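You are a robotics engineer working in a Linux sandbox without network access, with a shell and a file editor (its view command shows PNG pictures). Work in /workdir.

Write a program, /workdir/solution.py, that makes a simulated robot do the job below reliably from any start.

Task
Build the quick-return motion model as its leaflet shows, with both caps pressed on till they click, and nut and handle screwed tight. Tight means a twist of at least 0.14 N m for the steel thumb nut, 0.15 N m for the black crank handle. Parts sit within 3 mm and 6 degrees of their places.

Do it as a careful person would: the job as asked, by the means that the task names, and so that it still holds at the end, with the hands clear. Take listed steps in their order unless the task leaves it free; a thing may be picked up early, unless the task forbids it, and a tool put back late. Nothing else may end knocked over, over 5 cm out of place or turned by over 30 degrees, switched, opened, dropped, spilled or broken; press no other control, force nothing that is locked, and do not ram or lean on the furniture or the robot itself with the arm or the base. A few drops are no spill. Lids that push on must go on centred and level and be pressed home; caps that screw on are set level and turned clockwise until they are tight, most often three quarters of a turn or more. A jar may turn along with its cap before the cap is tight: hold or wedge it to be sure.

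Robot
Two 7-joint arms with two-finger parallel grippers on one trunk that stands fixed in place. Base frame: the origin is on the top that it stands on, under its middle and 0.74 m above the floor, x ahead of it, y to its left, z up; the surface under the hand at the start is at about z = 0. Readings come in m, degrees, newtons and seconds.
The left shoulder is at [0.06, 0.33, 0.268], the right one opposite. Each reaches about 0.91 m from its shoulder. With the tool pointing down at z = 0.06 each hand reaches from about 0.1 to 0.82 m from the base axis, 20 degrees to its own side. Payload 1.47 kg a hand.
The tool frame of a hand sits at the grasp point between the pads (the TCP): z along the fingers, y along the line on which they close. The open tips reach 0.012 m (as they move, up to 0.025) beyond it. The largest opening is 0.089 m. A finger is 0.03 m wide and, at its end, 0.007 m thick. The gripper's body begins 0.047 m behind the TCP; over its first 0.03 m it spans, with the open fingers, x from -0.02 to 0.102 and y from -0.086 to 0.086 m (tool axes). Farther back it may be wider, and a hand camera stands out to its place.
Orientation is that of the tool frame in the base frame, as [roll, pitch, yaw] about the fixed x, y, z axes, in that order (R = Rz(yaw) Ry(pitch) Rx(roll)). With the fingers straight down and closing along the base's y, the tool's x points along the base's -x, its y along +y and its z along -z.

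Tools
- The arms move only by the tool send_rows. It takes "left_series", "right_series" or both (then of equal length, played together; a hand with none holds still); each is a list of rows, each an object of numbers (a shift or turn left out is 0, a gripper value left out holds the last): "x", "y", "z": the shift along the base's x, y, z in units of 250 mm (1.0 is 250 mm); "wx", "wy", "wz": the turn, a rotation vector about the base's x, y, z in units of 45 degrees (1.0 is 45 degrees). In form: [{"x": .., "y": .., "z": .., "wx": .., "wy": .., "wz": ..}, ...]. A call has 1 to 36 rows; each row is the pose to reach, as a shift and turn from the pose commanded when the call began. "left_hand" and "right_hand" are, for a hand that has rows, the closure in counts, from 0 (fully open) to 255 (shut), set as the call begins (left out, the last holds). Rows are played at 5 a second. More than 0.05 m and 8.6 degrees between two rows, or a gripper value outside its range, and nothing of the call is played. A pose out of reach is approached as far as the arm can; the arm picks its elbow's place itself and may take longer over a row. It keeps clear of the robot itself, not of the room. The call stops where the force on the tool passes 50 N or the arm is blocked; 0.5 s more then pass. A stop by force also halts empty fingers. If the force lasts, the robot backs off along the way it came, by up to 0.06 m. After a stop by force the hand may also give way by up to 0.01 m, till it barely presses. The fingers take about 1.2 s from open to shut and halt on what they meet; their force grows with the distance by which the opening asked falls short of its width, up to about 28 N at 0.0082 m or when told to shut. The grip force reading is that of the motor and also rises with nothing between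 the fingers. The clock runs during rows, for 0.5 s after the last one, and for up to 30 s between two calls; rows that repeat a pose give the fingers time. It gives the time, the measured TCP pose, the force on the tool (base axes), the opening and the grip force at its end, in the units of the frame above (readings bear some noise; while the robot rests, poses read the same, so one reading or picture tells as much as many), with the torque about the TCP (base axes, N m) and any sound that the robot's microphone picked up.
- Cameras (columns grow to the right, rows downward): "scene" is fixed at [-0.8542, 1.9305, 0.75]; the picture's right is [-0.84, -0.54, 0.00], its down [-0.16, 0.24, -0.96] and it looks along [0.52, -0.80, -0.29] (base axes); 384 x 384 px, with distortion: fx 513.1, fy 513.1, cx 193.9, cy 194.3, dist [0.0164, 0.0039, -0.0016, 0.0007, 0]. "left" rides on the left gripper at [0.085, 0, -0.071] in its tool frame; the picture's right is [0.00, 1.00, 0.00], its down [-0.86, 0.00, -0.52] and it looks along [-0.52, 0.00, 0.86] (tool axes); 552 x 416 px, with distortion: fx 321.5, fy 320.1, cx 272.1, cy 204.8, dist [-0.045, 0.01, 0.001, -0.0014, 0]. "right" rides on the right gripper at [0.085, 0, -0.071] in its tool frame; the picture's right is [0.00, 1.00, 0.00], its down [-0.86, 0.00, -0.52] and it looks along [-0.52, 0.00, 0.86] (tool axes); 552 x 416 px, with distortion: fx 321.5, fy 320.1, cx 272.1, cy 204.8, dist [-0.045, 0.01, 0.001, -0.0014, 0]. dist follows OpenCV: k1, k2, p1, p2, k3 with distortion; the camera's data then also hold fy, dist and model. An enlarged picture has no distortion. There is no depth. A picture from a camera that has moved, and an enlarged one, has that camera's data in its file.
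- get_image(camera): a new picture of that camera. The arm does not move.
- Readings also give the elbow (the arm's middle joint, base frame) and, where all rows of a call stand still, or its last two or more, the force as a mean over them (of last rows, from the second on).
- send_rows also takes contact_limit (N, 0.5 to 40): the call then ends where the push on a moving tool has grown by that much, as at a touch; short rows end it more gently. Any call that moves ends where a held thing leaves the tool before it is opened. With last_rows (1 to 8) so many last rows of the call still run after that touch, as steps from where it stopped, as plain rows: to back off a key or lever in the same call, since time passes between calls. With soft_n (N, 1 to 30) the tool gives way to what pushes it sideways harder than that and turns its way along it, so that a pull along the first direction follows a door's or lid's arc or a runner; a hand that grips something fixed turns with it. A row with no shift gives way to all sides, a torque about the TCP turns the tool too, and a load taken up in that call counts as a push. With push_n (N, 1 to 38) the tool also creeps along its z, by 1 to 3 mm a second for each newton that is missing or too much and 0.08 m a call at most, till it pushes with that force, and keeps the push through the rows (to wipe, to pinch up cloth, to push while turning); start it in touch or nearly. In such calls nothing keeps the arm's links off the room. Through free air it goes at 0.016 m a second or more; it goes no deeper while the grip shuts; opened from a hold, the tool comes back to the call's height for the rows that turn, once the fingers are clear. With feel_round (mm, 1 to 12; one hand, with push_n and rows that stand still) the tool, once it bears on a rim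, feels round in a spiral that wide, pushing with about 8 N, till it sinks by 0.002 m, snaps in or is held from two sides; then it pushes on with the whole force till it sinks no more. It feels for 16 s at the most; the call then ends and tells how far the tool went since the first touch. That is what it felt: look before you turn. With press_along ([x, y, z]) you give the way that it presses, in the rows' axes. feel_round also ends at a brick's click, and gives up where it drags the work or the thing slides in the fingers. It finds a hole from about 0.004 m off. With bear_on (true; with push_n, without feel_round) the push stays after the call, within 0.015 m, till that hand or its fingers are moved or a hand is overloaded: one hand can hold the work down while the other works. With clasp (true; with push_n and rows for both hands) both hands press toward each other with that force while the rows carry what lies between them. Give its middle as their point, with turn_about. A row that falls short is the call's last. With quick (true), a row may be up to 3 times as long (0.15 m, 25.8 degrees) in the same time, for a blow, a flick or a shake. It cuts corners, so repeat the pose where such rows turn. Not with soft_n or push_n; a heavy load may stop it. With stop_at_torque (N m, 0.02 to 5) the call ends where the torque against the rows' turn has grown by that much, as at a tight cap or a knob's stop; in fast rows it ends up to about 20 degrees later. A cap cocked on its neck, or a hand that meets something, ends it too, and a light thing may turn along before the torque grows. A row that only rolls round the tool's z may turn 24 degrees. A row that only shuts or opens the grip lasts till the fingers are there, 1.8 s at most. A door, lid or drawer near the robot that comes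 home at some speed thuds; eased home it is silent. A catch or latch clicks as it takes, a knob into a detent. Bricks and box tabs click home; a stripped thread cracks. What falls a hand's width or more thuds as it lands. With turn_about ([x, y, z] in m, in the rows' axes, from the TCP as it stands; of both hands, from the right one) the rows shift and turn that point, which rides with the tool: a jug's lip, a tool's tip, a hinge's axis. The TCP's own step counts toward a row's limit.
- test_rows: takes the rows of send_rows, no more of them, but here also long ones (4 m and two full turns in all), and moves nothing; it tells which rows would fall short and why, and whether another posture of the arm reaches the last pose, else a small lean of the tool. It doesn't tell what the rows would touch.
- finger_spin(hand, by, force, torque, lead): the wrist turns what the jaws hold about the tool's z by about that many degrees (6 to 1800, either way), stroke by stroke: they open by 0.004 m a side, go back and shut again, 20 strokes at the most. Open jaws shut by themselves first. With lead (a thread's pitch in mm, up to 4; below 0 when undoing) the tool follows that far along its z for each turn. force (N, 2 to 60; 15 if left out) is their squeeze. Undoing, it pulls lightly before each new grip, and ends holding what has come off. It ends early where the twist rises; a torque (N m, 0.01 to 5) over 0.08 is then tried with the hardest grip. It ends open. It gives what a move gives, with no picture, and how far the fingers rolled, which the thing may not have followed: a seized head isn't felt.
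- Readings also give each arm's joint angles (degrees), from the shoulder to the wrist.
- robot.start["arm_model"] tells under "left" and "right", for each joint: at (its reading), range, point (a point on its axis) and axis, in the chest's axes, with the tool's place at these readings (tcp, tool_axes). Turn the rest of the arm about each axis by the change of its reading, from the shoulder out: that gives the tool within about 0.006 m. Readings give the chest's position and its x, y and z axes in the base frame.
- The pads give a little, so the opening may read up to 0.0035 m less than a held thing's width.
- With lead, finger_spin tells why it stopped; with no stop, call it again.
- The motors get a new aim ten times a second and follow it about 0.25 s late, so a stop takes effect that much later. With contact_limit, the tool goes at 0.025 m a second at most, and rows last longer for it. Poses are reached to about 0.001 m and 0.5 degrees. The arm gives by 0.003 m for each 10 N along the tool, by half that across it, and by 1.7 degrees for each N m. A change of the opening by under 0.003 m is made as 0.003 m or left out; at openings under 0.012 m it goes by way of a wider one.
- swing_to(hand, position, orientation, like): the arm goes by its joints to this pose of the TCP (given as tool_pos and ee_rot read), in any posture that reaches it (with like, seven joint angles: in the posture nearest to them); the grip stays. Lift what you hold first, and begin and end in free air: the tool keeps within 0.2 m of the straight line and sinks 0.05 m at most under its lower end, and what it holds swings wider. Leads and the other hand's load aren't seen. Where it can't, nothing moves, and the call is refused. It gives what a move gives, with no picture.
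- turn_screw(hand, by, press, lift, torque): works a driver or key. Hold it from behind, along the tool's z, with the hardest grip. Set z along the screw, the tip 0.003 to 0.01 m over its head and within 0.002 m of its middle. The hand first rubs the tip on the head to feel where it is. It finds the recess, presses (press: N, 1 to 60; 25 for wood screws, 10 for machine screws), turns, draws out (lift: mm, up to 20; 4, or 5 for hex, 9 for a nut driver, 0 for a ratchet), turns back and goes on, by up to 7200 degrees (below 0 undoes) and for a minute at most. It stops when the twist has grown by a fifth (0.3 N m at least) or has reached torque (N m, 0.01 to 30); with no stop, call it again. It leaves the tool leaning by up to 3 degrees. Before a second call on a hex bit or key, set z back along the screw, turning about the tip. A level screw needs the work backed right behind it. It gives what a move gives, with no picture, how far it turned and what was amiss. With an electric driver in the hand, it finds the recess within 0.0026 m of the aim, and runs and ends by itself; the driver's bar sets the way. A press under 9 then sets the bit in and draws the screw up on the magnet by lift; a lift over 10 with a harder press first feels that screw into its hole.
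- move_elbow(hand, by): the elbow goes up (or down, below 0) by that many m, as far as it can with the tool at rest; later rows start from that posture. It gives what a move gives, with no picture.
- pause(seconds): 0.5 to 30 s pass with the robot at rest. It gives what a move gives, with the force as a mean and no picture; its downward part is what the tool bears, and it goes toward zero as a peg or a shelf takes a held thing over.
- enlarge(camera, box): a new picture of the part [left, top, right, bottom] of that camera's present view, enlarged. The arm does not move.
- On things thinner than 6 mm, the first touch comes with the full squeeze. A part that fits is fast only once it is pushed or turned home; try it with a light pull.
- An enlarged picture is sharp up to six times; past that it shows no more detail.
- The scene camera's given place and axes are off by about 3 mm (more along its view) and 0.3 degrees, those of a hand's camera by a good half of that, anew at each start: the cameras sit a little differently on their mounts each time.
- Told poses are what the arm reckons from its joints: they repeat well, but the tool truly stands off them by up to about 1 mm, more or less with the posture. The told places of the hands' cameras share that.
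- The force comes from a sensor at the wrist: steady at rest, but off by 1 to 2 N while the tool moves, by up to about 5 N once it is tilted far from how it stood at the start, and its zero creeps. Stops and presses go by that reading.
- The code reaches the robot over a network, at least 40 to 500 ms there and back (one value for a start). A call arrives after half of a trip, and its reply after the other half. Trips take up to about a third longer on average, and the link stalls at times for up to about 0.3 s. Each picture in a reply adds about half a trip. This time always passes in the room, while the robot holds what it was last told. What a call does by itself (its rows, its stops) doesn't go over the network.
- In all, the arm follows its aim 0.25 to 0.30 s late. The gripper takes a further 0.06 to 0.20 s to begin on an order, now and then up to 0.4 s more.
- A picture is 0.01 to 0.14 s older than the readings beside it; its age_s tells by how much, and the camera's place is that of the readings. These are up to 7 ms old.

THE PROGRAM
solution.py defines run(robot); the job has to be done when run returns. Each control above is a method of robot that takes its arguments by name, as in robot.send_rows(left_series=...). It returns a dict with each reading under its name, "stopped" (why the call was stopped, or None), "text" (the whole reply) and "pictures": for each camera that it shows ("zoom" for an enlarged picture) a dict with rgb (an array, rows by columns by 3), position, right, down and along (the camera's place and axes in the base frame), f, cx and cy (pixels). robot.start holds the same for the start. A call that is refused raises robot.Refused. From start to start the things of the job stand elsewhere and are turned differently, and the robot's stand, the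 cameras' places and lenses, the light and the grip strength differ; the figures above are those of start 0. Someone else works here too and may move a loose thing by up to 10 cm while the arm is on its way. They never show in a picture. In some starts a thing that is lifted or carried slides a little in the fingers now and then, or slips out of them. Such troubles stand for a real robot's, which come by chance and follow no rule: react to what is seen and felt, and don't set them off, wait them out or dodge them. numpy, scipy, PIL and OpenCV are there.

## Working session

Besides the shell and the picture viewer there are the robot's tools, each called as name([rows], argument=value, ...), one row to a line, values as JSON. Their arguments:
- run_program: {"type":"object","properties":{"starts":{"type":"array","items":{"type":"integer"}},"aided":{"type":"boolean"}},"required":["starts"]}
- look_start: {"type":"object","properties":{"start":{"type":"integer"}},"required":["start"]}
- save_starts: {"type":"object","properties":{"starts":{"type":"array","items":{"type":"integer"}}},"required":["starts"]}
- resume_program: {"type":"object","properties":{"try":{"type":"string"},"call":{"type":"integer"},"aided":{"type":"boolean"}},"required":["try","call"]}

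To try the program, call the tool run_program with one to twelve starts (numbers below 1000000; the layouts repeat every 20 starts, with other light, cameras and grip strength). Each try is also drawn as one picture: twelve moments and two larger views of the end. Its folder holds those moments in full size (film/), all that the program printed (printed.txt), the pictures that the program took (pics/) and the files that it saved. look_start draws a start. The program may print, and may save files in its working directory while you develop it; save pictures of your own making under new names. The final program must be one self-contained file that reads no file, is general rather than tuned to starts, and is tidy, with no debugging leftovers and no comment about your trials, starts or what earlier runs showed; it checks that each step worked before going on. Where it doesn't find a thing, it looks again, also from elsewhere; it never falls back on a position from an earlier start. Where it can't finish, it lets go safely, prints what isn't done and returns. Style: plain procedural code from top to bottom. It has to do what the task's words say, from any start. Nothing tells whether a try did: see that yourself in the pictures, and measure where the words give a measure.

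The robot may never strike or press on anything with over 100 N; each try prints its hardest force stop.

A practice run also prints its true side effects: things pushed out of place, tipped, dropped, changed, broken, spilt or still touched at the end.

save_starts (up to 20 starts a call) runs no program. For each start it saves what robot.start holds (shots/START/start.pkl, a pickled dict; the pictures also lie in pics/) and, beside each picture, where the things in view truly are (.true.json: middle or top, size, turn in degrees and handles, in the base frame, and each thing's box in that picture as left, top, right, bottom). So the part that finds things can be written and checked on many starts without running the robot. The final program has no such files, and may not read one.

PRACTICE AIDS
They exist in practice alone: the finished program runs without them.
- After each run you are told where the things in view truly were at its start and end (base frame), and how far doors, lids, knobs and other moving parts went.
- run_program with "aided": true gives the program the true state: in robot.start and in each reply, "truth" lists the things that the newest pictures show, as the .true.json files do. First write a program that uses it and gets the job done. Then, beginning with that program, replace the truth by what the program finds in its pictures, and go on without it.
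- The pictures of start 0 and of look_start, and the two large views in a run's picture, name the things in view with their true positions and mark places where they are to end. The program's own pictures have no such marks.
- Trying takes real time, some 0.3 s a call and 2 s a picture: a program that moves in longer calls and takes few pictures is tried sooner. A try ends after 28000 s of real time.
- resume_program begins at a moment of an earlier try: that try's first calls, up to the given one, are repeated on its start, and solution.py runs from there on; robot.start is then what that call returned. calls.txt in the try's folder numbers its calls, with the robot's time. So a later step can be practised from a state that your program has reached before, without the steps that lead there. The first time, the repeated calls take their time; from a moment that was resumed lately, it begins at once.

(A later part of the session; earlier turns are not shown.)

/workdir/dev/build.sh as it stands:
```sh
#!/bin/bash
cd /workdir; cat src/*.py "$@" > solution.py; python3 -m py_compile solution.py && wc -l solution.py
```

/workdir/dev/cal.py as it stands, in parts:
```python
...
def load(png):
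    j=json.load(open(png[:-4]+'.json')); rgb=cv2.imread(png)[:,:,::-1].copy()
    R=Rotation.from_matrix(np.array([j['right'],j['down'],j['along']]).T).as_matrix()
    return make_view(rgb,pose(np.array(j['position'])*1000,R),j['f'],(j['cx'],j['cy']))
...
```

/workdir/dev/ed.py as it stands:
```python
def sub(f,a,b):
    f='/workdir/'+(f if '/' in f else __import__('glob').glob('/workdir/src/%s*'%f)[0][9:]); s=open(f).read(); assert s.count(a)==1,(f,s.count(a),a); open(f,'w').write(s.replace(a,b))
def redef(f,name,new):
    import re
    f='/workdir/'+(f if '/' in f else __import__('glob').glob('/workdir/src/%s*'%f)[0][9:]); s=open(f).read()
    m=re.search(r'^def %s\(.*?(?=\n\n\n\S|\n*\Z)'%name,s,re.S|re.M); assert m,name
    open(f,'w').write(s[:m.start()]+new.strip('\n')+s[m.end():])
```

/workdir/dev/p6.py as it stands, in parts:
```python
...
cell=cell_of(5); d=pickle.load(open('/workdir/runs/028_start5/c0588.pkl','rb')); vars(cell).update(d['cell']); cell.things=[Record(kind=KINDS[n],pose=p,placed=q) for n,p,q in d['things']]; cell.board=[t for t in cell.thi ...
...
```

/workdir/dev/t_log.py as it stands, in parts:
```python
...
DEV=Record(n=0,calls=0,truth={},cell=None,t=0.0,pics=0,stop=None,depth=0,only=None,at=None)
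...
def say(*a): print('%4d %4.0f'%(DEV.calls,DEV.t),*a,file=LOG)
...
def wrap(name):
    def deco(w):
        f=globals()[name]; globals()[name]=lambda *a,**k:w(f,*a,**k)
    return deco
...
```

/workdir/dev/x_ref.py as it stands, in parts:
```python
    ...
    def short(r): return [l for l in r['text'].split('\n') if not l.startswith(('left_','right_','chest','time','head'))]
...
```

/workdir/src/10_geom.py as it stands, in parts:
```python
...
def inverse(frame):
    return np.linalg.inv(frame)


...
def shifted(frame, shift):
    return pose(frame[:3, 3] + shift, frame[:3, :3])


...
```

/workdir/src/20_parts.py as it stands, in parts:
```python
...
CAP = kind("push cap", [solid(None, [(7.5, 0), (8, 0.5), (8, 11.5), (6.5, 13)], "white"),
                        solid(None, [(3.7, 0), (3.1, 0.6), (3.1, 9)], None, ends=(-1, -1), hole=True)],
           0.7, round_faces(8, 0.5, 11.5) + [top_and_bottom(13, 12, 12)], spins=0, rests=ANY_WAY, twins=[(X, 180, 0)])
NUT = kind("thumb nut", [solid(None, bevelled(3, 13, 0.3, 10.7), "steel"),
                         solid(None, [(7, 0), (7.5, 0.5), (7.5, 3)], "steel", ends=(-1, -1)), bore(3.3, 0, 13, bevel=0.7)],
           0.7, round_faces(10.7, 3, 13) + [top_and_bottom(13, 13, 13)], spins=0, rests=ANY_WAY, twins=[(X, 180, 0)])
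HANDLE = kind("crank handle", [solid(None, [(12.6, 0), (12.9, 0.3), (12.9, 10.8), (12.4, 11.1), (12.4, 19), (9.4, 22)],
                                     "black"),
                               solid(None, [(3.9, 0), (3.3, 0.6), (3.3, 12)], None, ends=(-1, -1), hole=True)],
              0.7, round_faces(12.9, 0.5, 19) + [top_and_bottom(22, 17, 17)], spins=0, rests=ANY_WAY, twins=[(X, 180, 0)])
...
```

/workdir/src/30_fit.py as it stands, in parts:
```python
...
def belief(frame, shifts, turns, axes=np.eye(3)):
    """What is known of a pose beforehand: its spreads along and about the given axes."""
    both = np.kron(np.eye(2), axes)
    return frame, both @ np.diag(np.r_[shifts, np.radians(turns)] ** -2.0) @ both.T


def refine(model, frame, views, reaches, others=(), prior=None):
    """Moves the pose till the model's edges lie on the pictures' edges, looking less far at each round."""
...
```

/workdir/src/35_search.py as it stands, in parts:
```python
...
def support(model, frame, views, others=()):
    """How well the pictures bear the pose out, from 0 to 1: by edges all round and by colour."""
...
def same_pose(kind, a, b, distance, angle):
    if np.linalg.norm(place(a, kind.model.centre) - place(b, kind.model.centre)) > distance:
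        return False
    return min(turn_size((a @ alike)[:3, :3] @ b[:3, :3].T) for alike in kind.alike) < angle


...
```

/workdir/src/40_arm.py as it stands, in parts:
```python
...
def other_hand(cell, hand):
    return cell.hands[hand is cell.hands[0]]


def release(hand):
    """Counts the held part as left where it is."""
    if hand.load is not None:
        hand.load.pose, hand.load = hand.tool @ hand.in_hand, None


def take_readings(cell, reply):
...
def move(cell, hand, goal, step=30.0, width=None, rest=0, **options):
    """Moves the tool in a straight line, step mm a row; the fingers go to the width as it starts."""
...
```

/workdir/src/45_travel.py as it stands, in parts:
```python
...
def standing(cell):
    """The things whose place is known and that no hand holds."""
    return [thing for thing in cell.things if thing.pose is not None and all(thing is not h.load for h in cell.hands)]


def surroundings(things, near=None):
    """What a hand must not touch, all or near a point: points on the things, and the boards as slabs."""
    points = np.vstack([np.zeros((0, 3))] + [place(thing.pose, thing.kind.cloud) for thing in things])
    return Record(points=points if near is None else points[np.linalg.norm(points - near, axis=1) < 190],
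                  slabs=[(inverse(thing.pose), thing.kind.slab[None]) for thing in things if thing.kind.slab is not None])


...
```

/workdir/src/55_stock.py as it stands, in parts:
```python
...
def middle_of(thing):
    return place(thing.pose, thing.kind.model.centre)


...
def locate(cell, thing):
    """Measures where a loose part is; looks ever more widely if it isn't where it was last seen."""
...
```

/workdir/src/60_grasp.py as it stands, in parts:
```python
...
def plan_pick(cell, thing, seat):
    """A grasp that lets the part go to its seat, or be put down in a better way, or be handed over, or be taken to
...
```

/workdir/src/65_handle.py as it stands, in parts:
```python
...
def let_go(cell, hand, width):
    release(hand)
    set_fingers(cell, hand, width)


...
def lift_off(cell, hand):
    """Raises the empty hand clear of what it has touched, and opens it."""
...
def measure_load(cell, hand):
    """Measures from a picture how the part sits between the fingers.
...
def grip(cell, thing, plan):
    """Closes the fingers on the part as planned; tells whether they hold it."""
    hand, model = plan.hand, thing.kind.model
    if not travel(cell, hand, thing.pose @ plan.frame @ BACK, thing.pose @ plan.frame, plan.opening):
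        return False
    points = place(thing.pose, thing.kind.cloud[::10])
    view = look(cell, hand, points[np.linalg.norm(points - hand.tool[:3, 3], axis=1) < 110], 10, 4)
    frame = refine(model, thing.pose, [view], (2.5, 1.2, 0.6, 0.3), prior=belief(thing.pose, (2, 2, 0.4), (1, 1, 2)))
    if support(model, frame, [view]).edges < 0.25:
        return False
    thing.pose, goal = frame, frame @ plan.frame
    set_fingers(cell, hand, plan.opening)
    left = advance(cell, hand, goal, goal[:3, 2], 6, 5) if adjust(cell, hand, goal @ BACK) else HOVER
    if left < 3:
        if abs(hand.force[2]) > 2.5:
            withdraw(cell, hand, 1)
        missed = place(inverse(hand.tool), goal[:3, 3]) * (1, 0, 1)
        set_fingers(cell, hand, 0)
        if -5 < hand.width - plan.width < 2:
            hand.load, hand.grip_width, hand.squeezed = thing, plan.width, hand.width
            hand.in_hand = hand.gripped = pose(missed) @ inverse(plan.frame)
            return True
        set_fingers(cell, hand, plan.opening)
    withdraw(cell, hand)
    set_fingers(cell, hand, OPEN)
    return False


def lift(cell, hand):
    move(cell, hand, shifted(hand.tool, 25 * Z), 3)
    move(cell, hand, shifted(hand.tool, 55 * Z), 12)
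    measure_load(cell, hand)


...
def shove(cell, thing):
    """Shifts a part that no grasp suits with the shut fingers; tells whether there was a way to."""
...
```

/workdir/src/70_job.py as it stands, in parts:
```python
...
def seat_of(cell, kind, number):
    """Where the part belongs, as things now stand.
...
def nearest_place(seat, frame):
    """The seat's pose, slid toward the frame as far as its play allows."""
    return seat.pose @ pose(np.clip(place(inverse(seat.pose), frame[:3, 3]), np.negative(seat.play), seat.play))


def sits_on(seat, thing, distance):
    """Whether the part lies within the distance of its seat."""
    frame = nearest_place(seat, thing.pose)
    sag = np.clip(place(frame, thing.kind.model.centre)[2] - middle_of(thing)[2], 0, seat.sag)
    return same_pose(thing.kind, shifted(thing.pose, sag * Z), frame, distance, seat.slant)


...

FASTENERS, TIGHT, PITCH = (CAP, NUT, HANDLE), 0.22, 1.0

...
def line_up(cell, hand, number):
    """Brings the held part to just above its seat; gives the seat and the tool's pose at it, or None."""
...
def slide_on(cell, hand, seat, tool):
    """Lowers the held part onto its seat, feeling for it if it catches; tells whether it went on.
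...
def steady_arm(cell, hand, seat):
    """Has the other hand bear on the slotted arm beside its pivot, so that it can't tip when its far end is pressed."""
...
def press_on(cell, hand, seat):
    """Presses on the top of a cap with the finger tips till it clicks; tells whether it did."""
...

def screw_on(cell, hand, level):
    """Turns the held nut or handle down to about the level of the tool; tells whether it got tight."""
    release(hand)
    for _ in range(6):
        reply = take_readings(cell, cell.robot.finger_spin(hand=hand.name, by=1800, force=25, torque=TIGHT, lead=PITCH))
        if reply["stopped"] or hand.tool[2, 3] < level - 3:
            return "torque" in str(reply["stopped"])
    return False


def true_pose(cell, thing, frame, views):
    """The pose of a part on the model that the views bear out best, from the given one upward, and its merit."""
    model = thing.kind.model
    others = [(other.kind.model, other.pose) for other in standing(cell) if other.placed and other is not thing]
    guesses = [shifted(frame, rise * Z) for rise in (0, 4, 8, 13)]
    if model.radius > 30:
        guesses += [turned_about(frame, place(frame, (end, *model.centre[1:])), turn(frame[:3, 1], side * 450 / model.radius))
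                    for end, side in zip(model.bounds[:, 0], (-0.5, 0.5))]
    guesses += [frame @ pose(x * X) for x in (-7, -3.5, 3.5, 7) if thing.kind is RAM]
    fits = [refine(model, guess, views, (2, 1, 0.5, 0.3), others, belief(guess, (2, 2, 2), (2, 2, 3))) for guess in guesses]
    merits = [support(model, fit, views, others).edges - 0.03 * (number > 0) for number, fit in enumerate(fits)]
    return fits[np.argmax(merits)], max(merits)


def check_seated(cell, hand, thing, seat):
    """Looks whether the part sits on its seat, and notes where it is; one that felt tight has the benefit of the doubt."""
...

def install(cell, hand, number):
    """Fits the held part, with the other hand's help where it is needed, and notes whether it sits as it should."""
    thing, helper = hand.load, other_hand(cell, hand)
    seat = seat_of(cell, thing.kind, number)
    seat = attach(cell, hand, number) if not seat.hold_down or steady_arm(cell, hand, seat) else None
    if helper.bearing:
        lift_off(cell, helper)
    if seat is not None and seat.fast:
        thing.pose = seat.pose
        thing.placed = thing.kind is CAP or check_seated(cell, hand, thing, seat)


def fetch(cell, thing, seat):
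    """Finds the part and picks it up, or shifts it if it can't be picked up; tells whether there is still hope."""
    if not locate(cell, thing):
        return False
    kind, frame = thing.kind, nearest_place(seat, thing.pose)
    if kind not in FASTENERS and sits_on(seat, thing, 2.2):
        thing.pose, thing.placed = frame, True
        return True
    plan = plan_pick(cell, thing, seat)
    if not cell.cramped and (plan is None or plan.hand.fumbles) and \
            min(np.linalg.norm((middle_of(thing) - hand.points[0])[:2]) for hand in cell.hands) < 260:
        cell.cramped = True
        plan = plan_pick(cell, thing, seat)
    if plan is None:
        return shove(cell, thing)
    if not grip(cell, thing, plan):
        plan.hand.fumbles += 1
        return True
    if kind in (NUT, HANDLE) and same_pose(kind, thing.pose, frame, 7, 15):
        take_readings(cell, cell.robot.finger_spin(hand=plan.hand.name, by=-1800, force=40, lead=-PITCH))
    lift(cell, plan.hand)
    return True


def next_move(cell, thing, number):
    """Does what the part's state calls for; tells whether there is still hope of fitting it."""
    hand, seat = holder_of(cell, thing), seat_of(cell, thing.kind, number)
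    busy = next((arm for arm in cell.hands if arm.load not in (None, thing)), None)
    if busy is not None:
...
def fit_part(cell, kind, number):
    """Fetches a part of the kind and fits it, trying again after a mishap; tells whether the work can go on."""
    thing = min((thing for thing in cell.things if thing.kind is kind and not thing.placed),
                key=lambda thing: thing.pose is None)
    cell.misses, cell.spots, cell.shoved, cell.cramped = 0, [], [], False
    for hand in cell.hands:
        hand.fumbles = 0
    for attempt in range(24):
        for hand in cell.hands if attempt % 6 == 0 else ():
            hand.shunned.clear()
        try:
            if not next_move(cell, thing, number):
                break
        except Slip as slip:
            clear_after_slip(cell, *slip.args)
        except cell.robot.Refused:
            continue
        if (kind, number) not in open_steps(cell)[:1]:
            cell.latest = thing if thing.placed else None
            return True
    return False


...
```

```bash
cd /workdir && cat > /tmp/e.py <<'EOF'
exec(open('/workdir/dev/ed.py').read())
sub('45','''def surroundings(things, near=None):''','''def screens(cell, thing):
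    """The models and poses of the fitted parts, which may hide some of the thing."""
    return [(other.kind.model, other.pose) for other in standing(cell) if other.placed and other is not thing]


def surroundings(things, near=None):''')
sub('65','''    frame = refine(model, thing.pose, [view], (2.5, 1.2, 0.6, 0.3), prior=belief(thing.pose, (2, 2, 0.4), (1, 1, 2)))
    if support(model, frame, [view]).edges < 0.25:''','''    frame = refine(model, thing.pose, [view], (2.5, 1.2, 0.6, 0.3), others, belief(thing.pose, (2, 2, 0.4), (1, 1, 2)))
    if support(model, frame, [view], others).edges < 0.25:''')
sub('65','''    hand, model = plan.hand, thing.kind.model
    if not travel''','''    hand, model, others = plan.hand, thing.kind.model, screens(cell, thing)
    if not travel''')
sub('70','''    model = thing.kind.model
    others = [(other.kind.model, other.pose) for other in standing(cell) if other.placed and other is not thing]
''','''    model, others = thing.kind.model, screens(cell, thing)
''')
sub('70','''    frame = nearest_place(seat, thing.pose)
    others = [(other.kind.model, other.pose) for other in standing(cell) if other.placed]
''','''    frame, others = nearest_place(seat, thing.pose), screens(cell, thing)
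''')
redef('70','screw_on','''def screw_on(cell, hand, seat):
    """Turns the held nut or handle down; tells whether it got tight, and notes whether the strokes were cut short."""
    level = (seat.pose @ inverse(hand.in_hand))[2, 3]
    release(hand)
    for _ in range(6):
        reply = take_readings(cell, cell.robot.finger_spin(hand=hand.name, by=1800, force=25, torque=TIGHT, lead=PITCH))
        if reply["stopped"] or hand.tool[2, 3] < level - 3:
            break
    tight = "torque" in str(reply["stopped"])
    cell.cut_short = bool(reply["stopped"]) and not tight
    return tight


def make_fast(cell, hand, seat):
    """Lets go of the part on its seat, screwing or pressing it home if it is a fastener; tells whether it is fast."""
    kind = hand.load.kind
    fast = kind not in SCREWED or screw_on(cell, hand, seat)
    let_go(cell, hand, hand.grip_width + seat.release)
    fast = press_on(cell, hand, seat) if kind is CAP else fast
    lift_off(cell, hand)
    return fast
''')
sub('70','''FASTENERS, TIGHT, PITCH = (CAP, NUT, HANDLE), 0.22, 1.0''','''FASTENERS, SCREWED, TIGHT, PITCH = (CAP, NUT, HANDLE), (NUT, HANDLE), 0.22, 1.0''')
redef('70','attach','''def judge(cell, hand, thing, seat, fast):
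    """Notes whether the part that the hand has let go is in its place; the click vouches for a cap."""
    if fast or thing.kind in SCREWED:
        thing.pose = seat.pose
        thing.placed = (thing.kind is CAP or check_seated(cell, hand, thing, seat)) and fast


def attach(cell, hand, number):
    """Puts the held part on; gives its seat, or None if it didn't go on."""
    aim = line_up(cell, hand, number)
    if aim is None:
        return None
    seat, tool = aim
    cell.heard = ""
    if slide_on(cell, hand, seat, tool) or "snap" in cell.heard:
        return seat
    cell.misses += 1
    move(cell, hand, shifted(hand.tool, (seat.depth + 20) * Z), 4)
    measure_load(cell, hand)
    return None
''')
redef('70','install','''def install(cell, hand, number):
    """Fits the held part, with the other hand's help where it is needed."""
    thing, helper = hand.load, other_hand(cell, hand)
    seat = seat_of(cell, thing.kind, number)
    seat = attach(cell, hand, number) if not seat.hold_down or steady_arm(cell, hand, seat) else None
    fast = seat is not None and make_fast(cell, hand, seat)
    if helper.bearing:
        lift_off(cell, helper)
    if seat is not None:
        judge(cell, hand, thing, seat, fast)


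def is_on_thread(thing, seat):
    return (thing.kind in SCREWED and thing.pose is not None
            and same_pose(thing.kind, thing.pose, nearest_place(seat, thing.pose), 10, 15))
''')
redef('70','fetch','''def fetch(cell, thing, seat):
    """Finds the part and picks it up, or shifts it if it can't be picked up; tells whether there is still hope.

    A nut or handle on its thread is turned on if that was cut short, and else taken off again.
    """
    if not (is_on_thread(thing, seat) and sum(hand.fumbles for hand in cell.hands) < 3) and not locate(cell, thing):
        return False
    if thing.kind not in FASTENERS and sits_on(seat, thing, 2.2):
        thing.pose, thing.placed = nearest_place(seat, thing.pose), True
        return True
    plan = plan_pick(cell, thing, seat)
    if not cell.cramped and (plan is None or plan.hand.fumbles) and \\
            min(np.linalg.norm((middle_of(thing) - hand.points[0])[:2]) for hand in cell.hands) < 260:
        cell.cramped = True
        plan = plan_pick(cell, thing, seat)
    if plan is None:
        return shove(cell, thing)
    hand = plan.hand
    if not grip(cell, thing, plan):
        hand.fumbles += 1
    elif is_on_thread(thing, seat) and cell.cut_short:
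        judge(cell, hand, thing, seat, make_fast(cell, hand, seat))
    else:
        if is_on_thread(thing, seat):
            take_readings(cell, cell.robot.finger_spin(hand=hand.name, by=-1800, force=40, torque=2 * TIGHT, lead=-PITCH))
        lift(cell, hand)
    return True
''')
sub('70','''    cell.misses, cell.spots, cell.shoved, cell.cramped = 0, [], [], False''','''    cell.misses, cell.spots, cell.shoved, cell.cramped, cell.cut_short = 0, [], [], False, False''')
EOF
python3 /tmp/e.py && grep -n "seat.fast\|attach\|screw_on" dev/*.py src/*.py | cut -c1-170; sed -n 1,30p src/55_stock.py
```

```text
dev/mock.py:35:def screw_on(cell,hand,l): return True
dev/mocklib.py:35:def screw_on(cell,hand,l): return True
dev/t_log.py:144:@wrap('screw_on')
dev/t_log.py:146:    z=hand.tool[2,3]; r=f(cell,hand,*a); say('  screw_on',r,'sank %.1f'%(z-hand.tool[2,3])); return r
src/70_job.py:282:def screw_on(cell, hand, seat):
src/70_job.py:298:    fast = kind not in SCREWED or screw_on(cell, hand, seat)
src/70_job.py:340:def attach(cell, hand, number):
src/70_job.py:359:    seat = attach(cell, hand, number) if not seat.hold_down or steady_arm(cell, hand, seat) else None


# ---------------------------------------------------------------- knowing where things are

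PARTS = (WHEEL, ARM, RAM, DOUBLE_ARROW, CURVED_ARROW, PIN, BLOCK, RAIL, RAIL, LINK, HANDLE, CAP, CAP, NUT)
SURE = 0.33


def new_cell(robot):
    cell = Record(robot=robot, hands=[new_hand(name, robot.start) for name in ("left", "right")], wall=-450.0,
                  leaflet=pose((515, 0, 0)), leaflet_reach=700.0, middle=0.0, heard="", misses=0, latest=None,
                  spots=[], shoved=[], cramped=False, dead_ends={kind.name: [] for kind in PARTS},
                  mast=pose(axes=turn(Z, robot.start.get("head pan, tilt", (0, 0))[0])),
                  board=Record(kind=BOARD, pose=None, placed=False),
                  things=[Record(kind=kind, pose=None, placed=False) for kind in PARTS])
    cell.things.append(cell.board)
    take_readings(cell, robot.start)
    centres, radii, _ = arm_balls(cell.hands[1], cell.hands[1].joints)
    cell.wall = min(cell.wall, (centres[:, 1] - radii).min() - 12)
    return cell


def middle_of(thing):
    return place(thing.pose, thing.kind.model.centre)


def holder_of(cell, thing):
    return next((hand for hand in cell.hands if hand.load is thing), None)
```

```bash
cd /workdir && python3 - <<'EOF'
exec(open('/workdir/dev/ed.py').read())
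sub('55','''spots=[], shoved=[], cramped=False, dead_ends''','''spots=[], shoved=[], cramped=False, cut_short=False, dead_ends''')
EOF
cat > dev/conf.py <<'EOF'
DEV.resume='/workdir/runs/046_start106/c0484.pkl'; DEV.stop=NUT; DEV.k=0
@wrap('screw_on')
def _(f,cell,hand,seat):
    DEV.k+=1
    if DEV.k>2: return f(cell,hand,seat)
    release(hand); take_readings(cell,cell.robot.finger_spin(hand=hand.name,by=(900,600)[DEV.k-1],force=25,torque=TIGHT,lead=PITCH))
    cell.cut_short=DEV.k==1; say('FAKE',DEV.k); return False
EOF
dev/build.sh dev/t_log.py
```

```text
2743 solution.py
```

resume_program(try="046_start106", call=484, aided=true)

```text
start 106: the program ran to its end; ended at 1210 s after 88 calls; force stops 0; side effects: none; picture: runs/047_start106/film.png
truly, at the start (base frame, m): motion board middle [0.326, -0.194, 0.028], turned -94.0 degrees; blue crank wheel middle [0.185, 0.075, 0.026], turned -57.0 degrees; orange timing pin middle [0.525, 0.114, 0.018], turned 64.0 degrees; yellow slotted arm middle [0.491, 0.215, 0.023], turned -16.0 degrees; brass slide block middle [0.296, 0.137, 0.013], turned 161.0 degrees; guide rail middle [0.291, -0.449, 0.015], turned -94.0 degrees; guide rail middle [0.351, -0.482, 0.015], turned 87.0 degrees; green ram middle [0.226, -0.501, 0.03], turned -170.0 degrees; black link middle [0.266, -0.626, 0.021], turned -4.0 degrees; curved red arrow middle [0.47, -0.541, 0.014], turned 92.0 degrees; double red arrow middle [0.187, -0.627, 0.013], turned 176.0 degrees; white push cap middle [0.237, 0.165, 0.015], turned 71.0 degrees; white push cap middle [0.321, 0.187, 0.015], turned -130.0 degrees; steel thumb nut middle [0.394, 0.082, 0.015], turned -173.0 degrees; black crank handle middle [0.352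, 0.002, 0.019], turned 14.0 degrees; parts board middle [0.356, 0.125, 0.014], turned -90.0 degrees
truly, at the end (base frame, m): motion board middle [0.325, -0.194, 0.028], turned -93.0 degrees; blue crank wheel middle [0.358, -0.166, 0.038], turned -95.0 degrees; orange timing pin middle [0.326, -0.163, 0.026], turned 75.0 degrees; yellow slotted arm middle [0.38, -0.167, 0.048], turned -81.0 degrees; brass slide block middle [0.381, -0.168, 0.042], turned 99.0 degrees; guide rail middle [0.285, -0.256, 0.023], turned -93.0 degrees; guide rail middle [0.283, -0.295, 0.023], turned 87.0 degrees; green ram middle [0.322, -0.278, 0.038], turned -94.0 degrees; black link middle [0.359, -0.273, 0.048], turned 8.0 degrees; curved red arrow middle [0.47, -0.541, 0.014], turned 92.0 degrees; double red arrow middle [0.187, -0.627, 0.013], turned 176.0 degrees; white push cap middle [0.322, -0.278, 0.058], turned 9.0 degrees; white push cap middle [0.397, -0.268, 0.058], turned 176.0 degrees; steel thumb nut middle [0.365, -0.066, 0.051], turned -80.0 degrees; black crank handle middle [0.38, -0.168, 0.058], turned -29.0 degrees; motion model leaflet middle [0.626, -0.19, 0.133], turned -90.0 degrees
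Not fitted: double arrow, curved arrow
```

```bash
cd /workdir && grep -v "adjust\|   \['" runs/047_start106/log.txt | sed "s/'force': 25, 'torque': 0.22, 'lead': 1.0//" | cut -c1-220 | tail -n +10
```

```text
 507  752   advance left 8.3 F [ 0.3 -0.4 -0.4] off [-0.02, -0.25]
 507  752   slide_on True short 0 height 6.3 goal z 71.6 err [-0.5 -0.6 -6.4] tilt 0/0
 508  804    . finger_spin {'hand': 'left', 'by': 900, } |  {'fingers rolled': '900.0', 'strokes': '6'} at [364.9 -67.   76.1] F [0.0, -0.5, 0.4] M [0.08, 0.0, -0.01] w 33.7 rot [179.5, 0.6, 130.5] 
 508  804 FAKE 1
 508  804   screw_on False sank 1.8
 515  812   true_pose e0.55 d [-0.5 -0.4  3.7] [ 0.  -0.3 -0. ] err [ 0.1 -1.  -0.7] tilt 0/0 arm [1]
 515  812  seated False e0.16 d [-0.5 -0.4  3.7] truth vs seat err [ 0.5 -0.6 -4.4] tilt 0/0
 515  812  plan right cost 0.29 open +18 pitch 0 lean 0 yaw 41 at [0. 0. 0.] cpu 0.1
 522  826   advance left -0.2 F [0.5 0.5 0.3] off [0.16, 0.08]
 523  827  grip True w 21.6/21.4
 524  867    . finger_spin {'hand': 'right', 'by': 600, } |  {'fingers rolled': '600.0', 'strokes': '5'} at [365.7 -65.7  72.4] F [0.5, 0.5, 0.5] M [-0.07, 0.08, 0.0] w 32.5 rot [179.6, -1.0, -18.6] 
 524  867 FAKE 2
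 524  867   screw_on False sank 1.5
 531  874   true_pose e0.63 d [-0.3  1.   2.4] [-0.2 -0.3  0. ] err [ 0.2  0.3 -0.1] tilt 0/0 arm [1]
 531  874  seated True e0.24 d [-0.8  2.1  0. ] truth vs seat err [ 0.5 -0.6 -2.4] tilt 0/0
 531  874  plan right cost 0.19 open +18 pitch 0 lean 0 yaw 41 at [0. 0. 2.] cpu 0.1
 537  884   advance left -0.3 F [0.6 0.5 0.4] off [0.38, 0.33]
 538  885  grip True w 21.3/21.4
 539  950    . finger_spin {'hand': 'right', 'by': -1800, 'force': 40, 'torque': 0.44, 'lead': -1.0} |  {'fingers rolled': '-870.0', 'strokes': '6'} at [365.2 -66.2  73.8] F [0.8, 0.4, 0.0] M [-0.04, 0.11, -0.01] w 32.5 
 541  954  CLEAR_AFTER_SLIP None
 541  954  plan right cost 0.30 open +18 pitch 0 lean 1 yaw 41 at [0. 0. 0.] cpu 0.1
 547  965   advance left -0.2 F [0.5 0.4 0.5] off [0.85, -0.11]
 548  966  grip True w 21.3/21.4
 549 1015    . finger_spin {'hand': 'right', 'by': -1800, 'force': 40, 'torque': 0.44, 'lead': -1.0} | it has come off its thread and is still held {'fingers rolled': '-690.0', 'strokes': '5'} at [365.2 -65.8  79.6] F [0
 552 1019   load e0.66 d [0.14, -0.01, 0.71] [-0.  -0.1  0. ] err [ 0.4  0.2 -0.6] tilt 1/1 cpu 0.2
 556 1024   seat True board e0.67 d[0.  0.4 0.5] cpu 0.1
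 558 1026   load e0.69 d [0.02, 0.0, 0.02] [ 0.  -0.1  0. ] err [ 0.1  0.4 -0.4] tilt 0/1 cpu 0.1
 560 1030    . send_rows {'contact_limit': 5} | row 11 (right hand): TOUCH {} at [364.7 -65.6  76.3] F [1.2, 1.0, -2.5] M [-0.01, 0.1, 0.01] w 21.3 rot [180.0, -0.2, 41.6] 
 560 1030   advance left 6.7 F [ 1.2  1.  -2.5] off [-0.86, 0.28]
 560 1030   slide_on True short 1 height 4.7 goal z 70.6 err [ 0.3 -0.1 -5.9] tilt 0/0
 561 1094    . finger_spin {'hand': 'right', 'by': 1800, } |  {'fingers rolled': '1050.0', 'strokes': '7'} at [364.7 -65.8  74.7] F [0.3, 0.6, 0.3] M [-0.08, 0.06, 0.0] w 32.5 rot [179.4, -0.4, -108.8] 
 562 1154    . finger_spin {'hand': 'right', 'by': 1800, } |  {'fingers rolled': '900.0', 'strokes': '6'} at [364.7 -65.4  70.8] F [0.5, 0.5, 0.6] M [-0.07, 0.08, -0.01] w 32.5 rot [179.9, 0.4, -109.2] 
 563 1199    . finger_spin {'hand': 'right', 'by': 1800, } | the twist at the wrist rose to the torque asked for {'fingers rolled': '363.0', 'strokes': '5'} at [364.6 -65.2  70. ] F [0.1, 0.9, 0.8] M [-0.13, 0.02, -0.01]
 563 1199   screw_on True sank 6.3
 570 1206   true_pose e0.58 d [-0.5  0.5  0.7] [ 0.1 -0.4 -0.1] err [-0.2  0.3  0.8] tilt 0/0 arm [0]
 570 1206  seated True e0.20 d [-0.8  0.3  0. ] truth vs seat err [ 0.3 -0.1  0.1] tilt 0/0
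 572 1210 END real 982 cpu 7 rss 177
```

```bash
cd /workdir && : > dev/conf.py && dev/build.sh dev/t_log.py && rm -rf bak/src9 && cp -r src bak/src9
```

```text
2743 solution.py
```

run_program(starts=[101,108,111,112,113,114,116,119], aided=true)

```text
start 101: the program ran to its end; ended at 530 s after 341 calls; force stops 0; side effects: none; picture: runs/048_start101/film.png
truly, at the start (base frame, m): motion board middle [0.281, 0.054, 0.028], turned -87.0 degrees; blue crank wheel middle [0.206, 0.369, 0.027], turned -8.0 degrees; orange timing pin middle [0.359, 0.287, 0.026], turned -138.0 degrees; yellow slotted arm middle [0.457, 0.437, 0.02], turned -28.0 degrees; brass slide block middle [0.29, 0.29, 0.013], turned -7.0 degrees; guide rail middle [0.343, -0.209, 0.015], turned 11.0 degrees; guide rail middle [0.487, -0.375, 0.006], turned -93.0 degrees; green ram middle [0.474, -0.255, 0.03], turned -89.0 degrees; black link middle [0.225, -0.346, 0.021], turned -4.0 degrees; curved red arrow middle [0.257, -0.189, 0.014], turned -135.0 degrees; double red arrow middle [0.345, -0.363, 0.014], turned -173.0 degrees; white push cap middle [0.226, 0.234, 0.007], turned -50.0 degrees; white push cap middle [0.478, 0.393, 0.015], turned 177.0 degrees; steel thumb nut middle [0.428, 0.36, 0.015], turned 112.0 degrees; black crank handle middle [0.333, 0.384, 0.019], turned 106.0 degrees; motion model leaflet middle [0.624, 0.04, 0.133], turned -90.0 degrees
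truly, at the end (base frame, m): motion board middle [0.281, 0.054, 0.028], turned -87.0 degrees; blue crank wheel middle [0.312, 0.085, 0.038], turned -87.0 degrees; orange timing pin middle [0.279, 0.084, 0.026], turned -142.0 degrees; yellow slotted arm middle [0.334, 0.087, 0.048], turned -75.0 degrees; brass slide block middle [0.297, 0.076, 0.039], turned -97.0 degrees; guide rail middle [0.343, -0.209, 0.015], turned 11.0 degrees; guide rail middle [0.487, -0.375, 0.006], turned -93.0 degrees; green ram middle [0.474, -0.255, 0.03], turned -89.0 degrees; black link middle [0.225, -0.346, 0.021], turned -4.0 degrees; curved red arrow middle [0.257, -0.189, 0.014], turned -135.0 degrees; double red arrow middle [0.345, -0.363, 0.014], turned -173.0 degrees; white push cap middle [0.226, 0.234, 0.007], turned -50.0 degrees; white push cap middle [0.478, 0.393, 0.015], turned 177.0 degrees; steel thumb nut middle [0.428, 0.36, 0.015], turned 112.0 degrees; black crank handle middle [0.333, 0.384, 0.019], turned 106.0 degrees; parts board middle [0.323, 0.41, 0.014], turned -81.0 degrees
Not fitted: slide block, guide rail, guide rail, ram, link, push cap, push cap, crank handle, thumb nut, double arrow, curved arrow

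start 108: the program ran to its end; ended at 1532 s after 834 calls; force stops 0; side effects: none; picture: runs/048_start108/film.png
truly, at the start (base frame, m): motion board middle [0.254, -0.035, 0.028], turned -178.0 degrees; blue crank wheel middle [0.291, 0.273, 0.027], turned 97.0 degrees; orange timing pin middle [0.278, 0.196, 0.026], turned 25.0 degrees; yellow slotted arm middle [0.356, 0.363, 0.03], turned 0.0 degrees; brass slide block middle [0.459, 0.415, 0.009], turned -155.0 degrees; guide rail middle [0.268, -0.254, 0.015], turned -91.0 degrees; guide rail middle [0.187, -0.341, 0.015], turned -33.0 degrees; green ram middle [0.472, -0.475, 0.03], turned 32.0 degrees; curved red arrow middle [0.438, -0.272, 0.014], turned -133.0 degrees; double red arrow middle [0.362, -0.399, 0.014], turned -91.0 degrees; white push cap middle [0.505, 0.334, 0.015], turned -172.0 degrees; white push cap middle [0.167, 0.206, 0.007], turned -71.0 degrees; steel thumb nut middle [0.236, 0.162, 0.015], turned -43.0 degrees; black crank handle middle [0.453, 0.278, 0.019], turned -33.0 degrees; parts board middle [0.356, 0.275, 0.014], turned -90.0 degrees; motion model leaflet middle [0.627, -0.036, 0.133], turned -90.0 degrees
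truly, at the end (base frame, m): motion board middle [0.254, -0.035, 0.028], turned -178.0 degrees; blue crank wheel middle [0.285, -0.066, 0.038], turned -179.0 degrees; orange timing pin middle [0.284, -0.033, 0.026], turned -12.0 degrees; yellow slotted arm middle [0.286, -0.088, 0.049], turned -165.0 degrees; brass slide block middle [0.286, -0.088, 0.042], turned -167.0 degrees; guide rail middle [0.149, -0.004, 0.023], turned -178.0 degrees; guide rail middle [0.189, -0.002, 0.023], turned -178.0 degrees; green ram middle [0.171, -0.041, 0.038], turned -178.0 degrees; black link middle [0.179, -0.077, 0.048], turned -77.0 degrees; curved red arrow middle [0.286, -0.009, 0.022], turned -178.0 degrees; double red arrow middle [0.117, -0.005, 0.022], turned -178.0 degrees; white push cap middle [0.171, -0.041, 0.058], turned 115.0 degrees; white push cap middle [0.187, -0.114, 0.058], turned 75.0 degrees; steel thumb nut middle [0.385, -0.062, 0.051], turned -48.0 degrees; black crank handle middle [0.286, -0.088, 0.058], turned -89.0 degrees; parts board middle [0.338, -0.355, 0.009], turned -91.0 degrees
The model is built: both caps clicked, and the nut and the handle are tight.

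start 111: the program ran to its end; ended at 1170 s after 668 calls; force stops 0; side effects: none; picture: runs/048_start111/film.png
truly, at the start (base frame, m): motion board middle [0.302, -0.085, 0.028], turned -92.0 degrees; blue crank wheel middle [0.243, 0.171, 0.027], turned -85.0 degrees; orange timing pin middle [0.458, 0.182, 0.026], turned 171.0 degrees; yellow slotted arm middle [0.247, 0.285, 0.02], turned 16.0 degrees; brass slide block middle [0.5, 0.252, 0.01], turned -131.0 degrees; guide rail middle [0.23, -0.327, 0.015], turned -81.0 degrees; guide rail middle [0.207, -0.434, 0.015], turned -39.0 degrees; green ram middle [0.406, -0.263, 0.016], turned 117.0 degrees; black link middle [0.233, -0.526, 0.021], turned 5.0 degrees; curved red arrow middle [0.322, -0.409, 0.014], turned 55.0 degrees; double red arrow middle [0.416, -0.522, 0.014], turned 21.0 degrees; white push cap middle [0.349, 0.186, 0.015], turned 68.0 degrees; white push cap middle [0.24, 0.256, 0.015], turned 58.0 degrees; steel thumb nut middle [0.238, 0.362, 0.015], turned -121.0 degrees; black crank handle middle [0.344, 0.384, 0.015], turned -176.0 degrees; motion model leaflet middle [0.61, -0.136, 0.133], turned -85.0 degrees
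truly, at the end (base frame, m): motion board middle [0.302, -0.085, 0.028], turned -92.0 degrees; blue crank wheel middle [0.336, -0.056, 0.038], turned -93.0 degrees; orange timing pin middle [0.303, -0.054, 0.026], turned 164.0 degrees; yellow slotted arm middle [0.358, -0.057, 0.048], turned -79.0 degrees; brass slide block middle [0.358, -0.057, 0.042], turned 11.0 degrees; guide rail middle [0.262, -0.187, 0.023], turned -92.0 degrees; guide rail middle [0.264, -0.148, 0.023], turned 88.0 degrees; green ram middle [0.305, -0.169, 0.038], turned 89.0 degrees; black link middle [0.341, -0.163, 0.048], turned 9.0 degrees; curved red arrow middle [0.279, -0.051, 0.022], turned -93.0 degrees; double red arrow middle [0.261, -0.219, 0.022], turned 88.0 degrees; white push cap middle [0.378, -0.157, 0.058], turned 36.0 degrees; white push cap middle [0.305, -0.169, 0.058], turned 13.0 degrees; steel thumb nut middle [0.339, 0.044, 0.051], turned 114.0 degrees; black crank handle middle [0.358, -0.057, 0.058], turned 48.0 degrees; parts board middle [0.329, 0.24, 0.014], turned -85.0 degrees
The model is built: both caps clicked, and the nut and the handle are tight.

start 112: the program ran to its end; ended at 1899 s after 1044 calls; force stops 0; side effects: none; picture: runs/048_start112/film.png
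truly, at the start (base frame, m): motion board middle [0.321, 0.157, 0.028], turned -90.0 degrees; blue crank wheel middle [0.187, 0.447, 0.027], turned -133.0 degrees; orange timing pin middle [0.257, 0.536, 0.026], turned 159.0 degrees; yellow slotted arm middle [0.219, 0.587, 0.025], turned 176.0 degrees; brass slide block middle [0.482, 0.468, 0.013], turned 153.0 degrees; guide rail middle [0.192, -0.172, 0.015], turned -2.0 degrees; guide rail middle [0.338, -0.325, 0.013], turned -114.0 degrees; green ram middle [0.393, -0.237, 0.03], turned -50.0 degrees; black link middle [0.263, -0.265, 0.021], turned 3.0 degrees; curved red arrow middle [0.287, -0.178, 0.014], turned -53.0 degrees; double red arrow middle [0.238, -0.073, 0.014], turned 94.0 degrees; white push cap middle [0.466, 0.58, 0.015], turned -134.0 degrees; white push cap middle [0.443, 0.436, 0.015], turned -25.0 degrees; steel thumb nut middle [0.403, 0.568, 0.015], turned 125.0 degrees; black crank handle middle [0.372, 0.475, 0.019], turned 164.0 degrees; parts board middle [0.333, 0.522, 0.014], turned -91.0 degrees
truly, at the end (base frame, m): motion board middle [0.321, 0.157, 0.028], turned -90.0 degrees; blue crank wheel middle [0.353, 0.187, 0.038], turned -91.0 degrees; orange timing pin middle [0.32, 0.187, 0.026], turned 99.0 degrees; yellow slotted arm middle [0.374, 0.187, 0.049], turned -77.0 degrees; brass slide block middle [0.375, 0.187, 0.042], turned 103.0 degrees; guide rail middle [0.285, 0.093, 0.023], turned 90.0 degrees; guide rail middle [0.286, 0.053, 0.023], turned -90.0 degrees; green ram middle [0.325, 0.072, 0.038], turned -90.0 degrees; black link middle [0.361, 0.08, 0.048], turned 11.0 degrees; curved red arrow middle [0.296, 0.189, 0.022], turned -90.0 degrees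; double red arrow middle [0.286, 0.021, 0.022], turned 90.0 degrees; white push cap middle [0.397, 0.087, 0.058], turned 155.0 degrees; white push cap middle [0.325, 0.072, 0.058], turned -83.0 degrees; steel thumb nut middle [0.352, 0.287, 0.052], turned 70.0 degrees; black crank handle middle [0.375, 0.187, 0.058], turned 95.0 degrees; motion model leaflet middle [0.629, 0.205, 0.133], turned -90.0 degrees
The model is built: both caps clicked, and the nut and the handle are tight.

start 113: the program ran to its end; ended at 1456 s after 662 calls; force stops 0; side effects: none; picture: runs/048_start113/film.png
truly, at the start (base frame, m): motion board middle [0.316, -0.043, 0.028], turned -87.0 degrees; blue crank wheel middle [0.187, 0.204, 0.026], turned -21.0 degrees; orange timing pin middle [0.481, 0.272, 0.026], turned -107.0 degrees; yellow slotted arm middle [0.25, 0.309, 0.02], turned 174.0 degrees; brass slide block middle [0.401, 0.36, 0.013], turned -69.0 degrees; guide rail middle [0.284, -0.255, 0.015], turned -90.0 degrees; guide rail middle [0.353, -0.469, 0.015], turned -85.0 degrees; green ram middle [0.247, -0.313, 0.03], turned -13.0 degrees; black link middle [0.271, -0.433, 0.021], turned 0.0 degrees; curved red arrow middle [0.355, -0.343, 0.014], turned -134.0 degrees; double red arrow middle [0.512, -0.325, 0.014], turned -8.0 degrees; white push cap middle [0.42, 0.181, 0.015], turned -107.0 degrees; white push cap middle [0.255, 0.309, 0.015], turned -102.0 degrees; steel thumb nut middle [0.525, 0.305, 0.009], turned -6.0 degrees; black crank handle middle [0.409, 0.274, 0.019], turned -52.0 degrees; motion model leaflet middle [0.626, -0.04, 0.133], turned -90.0 degrees
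truly, at the end (base frame, m): motion board middle [0.315, -0.043, 0.028], turned -87.0 degrees; blue crank wheel middle [0.346, -0.011, 0.038], turned -88.0 degrees; orange timing pin middle [0.313, -0.013, 0.026], turned -145.0 degrees; yellow slotted arm middle [0.368, -0.01, 0.049], turned -74.0 degrees; brass slide block middle [0.368, -0.01, 0.042], turned -165.0 degrees; guide rail middle [0.283, -0.109, 0.023], turned -87.0 degrees; guide rail middle [0.285, -0.148, 0.023], turned -87.0 degrees; green ram middle [0.323, -0.126, 0.038], turned 93.0 degrees; black link middle [0.359, -0.117, 0.048], turned 14.0 degrees; curved red arrow middle [0.289, -0.012, 0.022], turned -87.0 degrees; double red arrow middle [0.287, -0.181, 0.022], turned -86.0 degrees; white push cap middle [0.395, -0.109, 0.058], turned -129.0 degrees; white push cap middle [0.323, -0.126, 0.058], turned -143.0 degrees; steel thumb nut middle [0.34, 0.089, 0.051], turned -57.0 degrees; black crank handle middle [0.368, -0.011, 0.058], turned -96.0 degrees; parts board middle [0.356, -0.355, 0.009], turned -90.0 degrees
The model is built: both caps clicked, and the nut and the handle are tight.

start 114: the program ran to its end; ended at 1214 s after 660 calls; force stops 0; side effects: none; picture: runs/048_start114/film.png
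truly, at the start (base frame, m): motion board middle [0.311, -0.04, 0.028], turned -90.0 degrees; blue crank wheel middle [0.188, 0.192, 0.026], turned 39.0 degrees; orange timing pin middle [0.386, 0.227, 0.026], turned 20.0 degrees; yellow slotted arm middle [0.315, 0.365, 0.027], turned 22.0 degrees; brass slide block middle [0.305, 0.187, 0.013], turned -130.0 degrees; guide rail middle [0.174, -0.296, 0.006], turned -138.0 degrees; guide rail middle [0.318, -0.23, 0.015], turned 92.0 degrees; green ram middle [0.405, -0.306, 0.03], turned 179.0 degrees; black link middle [0.271, -0.433, 0.021], turned 0.0 degrees; curved red arrow middle [0.512, -0.357, 0.014], turned -71.0 degrees; double red arrow middle [0.392, -0.422, 0.014], turned 140.0 degrees; white push cap middle [0.322, 0.288, 0.015], turned 93.0 degrees; white push cap middle [0.339, 0.248, 0.015], turned 111.0 degrees; steel thumb nut middle [0.523, 0.341, 0.01], turned -103.0 degrees; black crank handle middle [0.46, 0.135, 0.015], turned 71.0 degrees; motion model leaflet middle [0.63, -0.055, 0.133], turned -91.0 degrees
truly, at the end (base frame, m): motion board middle [0.311, -0.04, 0.028], turned -90.0 degrees; blue crank wheel middle [0.343, -0.01, 0.038], turned -90.0 degrees; orange timing pin middle [0.31, -0.01, 0.026], turned 7.0 degrees; yellow slotted arm middle [0.365, -0.01, 0.048], turned -78.0 degrees; brass slide block middle [0.365, -0.011, 0.042], turned -167.0 degrees; guide rail middle [0.275, -0.144, 0.023], turned -90.0 degrees; guide rail middle [0.275, -0.105, 0.023], turned 90.0 degrees; green ram middle [0.314, -0.125, 0.038], turned -90.0 degrees; black link middle [0.35, -0.118, 0.048], turned 12.0 degrees; curved red arrow middle [0.287, -0.007, 0.022], turned -90.0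 degrees; double red arrow middle [0.275, -0.176, 0.022], turned 90.0 degrees; white push cap middle [0.314, -0.125, 0.058], turned 48.0 degrees; white push cap middle [0.387, -0.11, 0.058], turned 82.0 degrees; steel thumb nut middle [0.343, 0.09, 0.051], turned 171.0 degrees; black crank handle middle [0.365, -0.011, 0.058], turned 103.0 degrees; parts board middle [0.356, -0.355, 0.009], turned -90.0 degrees
The model is built: both caps clicked, and the nut and the handle are tight.

start 116: the program ran to its end; ended at 1090 s after 582 calls; force stops 0; side effects: none; picture: runs/048_start116/film.png
truly, at the start (base frame, m): motion board middle [0.285, -0.088, 0.028], turned -85.0 degrees; blue crank wheel middle [0.264, 0.163, 0.027], turned -90.0 degrees; orange timing pin middle [0.189, 0.112, 0.018], turned 175.0 degrees; yellow slotted arm middle [0.434, 0.255, 0.02], turned 27.0 degrees; brass slide block middle [0.499, 0.165, 0.013], turned -62.0 degrees; guide rail middle [0.284, -0.305, 0.015], turned -90.0 degrees; guide rail middle [0.504, -0.461, 0.015], turned -51.0 degrees; green ram middle [0.368, -0.422, 0.03], turned 141.0 degrees; black link middle [0.271, -0.483, 0.021], turned 0.0 degrees; curved red arrow middle [0.507, -0.366, 0.014], turned 29.0 degrees; double red arrow middle [0.355, -0.541, 0.013], turned 177.0 degrees; white push cap middle [0.479, 0.112, 0.015], turned -47.0 degrees; white push cap middle [0.404, 0.197, 0.015], turned 94.0 degrees; steel thumb nut middle [0.245, 0.259, 0.015], turned 36.0 degrees; black crank handle middle [0.441, 0.366, 0.015], turned 137.0 degrees; parts board middle [0.356, -0.405, 0.009], turned -90.0 degrees
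truly, at the end (base frame, m): motion board middle [0.285, -0.089, 0.028], turned -85.0 degrees; blue crank wheel middle [0.314, -0.056, 0.038], turned -85.0 degrees; orange timing pin middle [0.281, -0.058, 0.026], turned 128.0 degrees; yellow slotted arm middle [0.336, -0.054, 0.049], turned -73.0 degrees; brass slide block middle [0.336, -0.054, 0.042], turned -73.0 degrees; guide rail middle [0.258, -0.195, 0.023], turned -85.0 degrees; guide rail middle [0.255, -0.156, 0.023], turned -85.0 degrees; green ram middle [0.295, -0.173, 0.038], turned 95.0 degrees; black link middle [0.331, -0.162, 0.048], turned 17.0 degrees; curved red arrow middle [0.257, -0.058, 0.022], turned -85.0 degrees; double red arrow middle [0.261, -0.227, 0.022], turned -85.0 degrees; white push cap middle [0.367, -0.152, 0.058], turned -58.0 degrees; white push cap middle [0.295, -0.173, 0.058], turned 38.0 degrees; steel thumb nut middle [0.305, 0.044, 0.051], turned -2.0 degrees; black crank handle middle [0.336, -0.054, 0.058], turned -22.0 degrees; parts board middle [0.356, -0.405, 0.009], turned -90.0 degrees
The model is built: both caps clicked, and the nut and the handle are tight.

start 119: the program ran to its end; ended at 1233 s after 720 calls; force stops 0; side effects: none; picture: runs/048_start119/film.png
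truly, at the start (base frame, m): motion board middle [0.287, -0.146, 0.028], turned -92.0 degrees; blue crank wheel middle [0.193, 0.136, 0.027], turned 46.0 degrees; orange timing pin middle [0.363, 0.063, 0.026], turned 147.0 degrees; yellow slotted arm middle [0.321, 0.322, 0.02], turned 108.0 degrees; brass slide block middle [0.352, 0.119, 0.013], turned 1.0 degrees; guide rail middle [0.487, -0.555, 0.015], turned 177.0 degrees; guide rail middle [0.312, -0.381, 0.015], turned 90.0 degrees; green ram middle [0.297, -0.425, 0.03], turned -109.0 degrees; black link middle [0.271, -0.533, 0.021], turned 0.0 degrees; curved red arrow middle [0.473, -0.43, 0.014], turned 43.0 degrees; double red arrow middle [0.194, -0.444, 0.014], turned 159.0 degrees; white push cap middle [0.409, 0.15, 0.015], turned 109.0 degrees; white push cap middle [0.302, 0.174, 0.015], turned 92.0 degrees; steel thumb nut middle [0.456, 0.118, 0.015], turned 107.0 degrees; black crank handle middle [0.436, 0.251, 0.019], turned -61.0 degrees; motion model leaflet middle [0.626, -0.14, 0.133], turned -90.0 degrees
truly, at the end (base frame, m): motion board middle [0.287, -0.146, 0.028], turned -92.0 degrees; blue crank wheel middle [0.319, -0.117, 0.038], turned -92.0 degrees; orange timing pin middle [0.287, -0.116, 0.026], turned 130.0 degrees; yellow slotted arm middle [0.342, -0.117, 0.048], turned -79.0 degrees; brass slide block middle [0.342, -0.118, 0.042], turned -78.0 degrees; guide rail middle [0.248, -0.249, 0.023], turned 88.0 degrees; guide rail middle [0.249, -0.209, 0.023], turned 88.0 degrees; green ram middle [0.287, -0.231, 0.038], turned -92.0 degrees; black link middle [0.324, -0.224, 0.048], turned 10.0 degrees; curved red arrow middle [0.263, -0.113, 0.022], turned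 -92.0 degrees; double red arrow middle [0.246, -0.281, 0.022], turned -92.0 degrees; white push cap middle [0.287, -0.231, 0.058], turned 91.0 degrees; white push cap middle [0.361, -0.218, 0.058], turned 45.0 degrees; steel thumb nut middle [0.322, -0.017, 0.051], turned 79.0 degrees; black crank handle middle [0.341, -0.118, 0.058], turned -105.0 degrees; parts board middle [0.356, -0.455, 0.009], turned -90.0 degrees
The model is built: both caps clicked, and the nut and the handle are tight.
```

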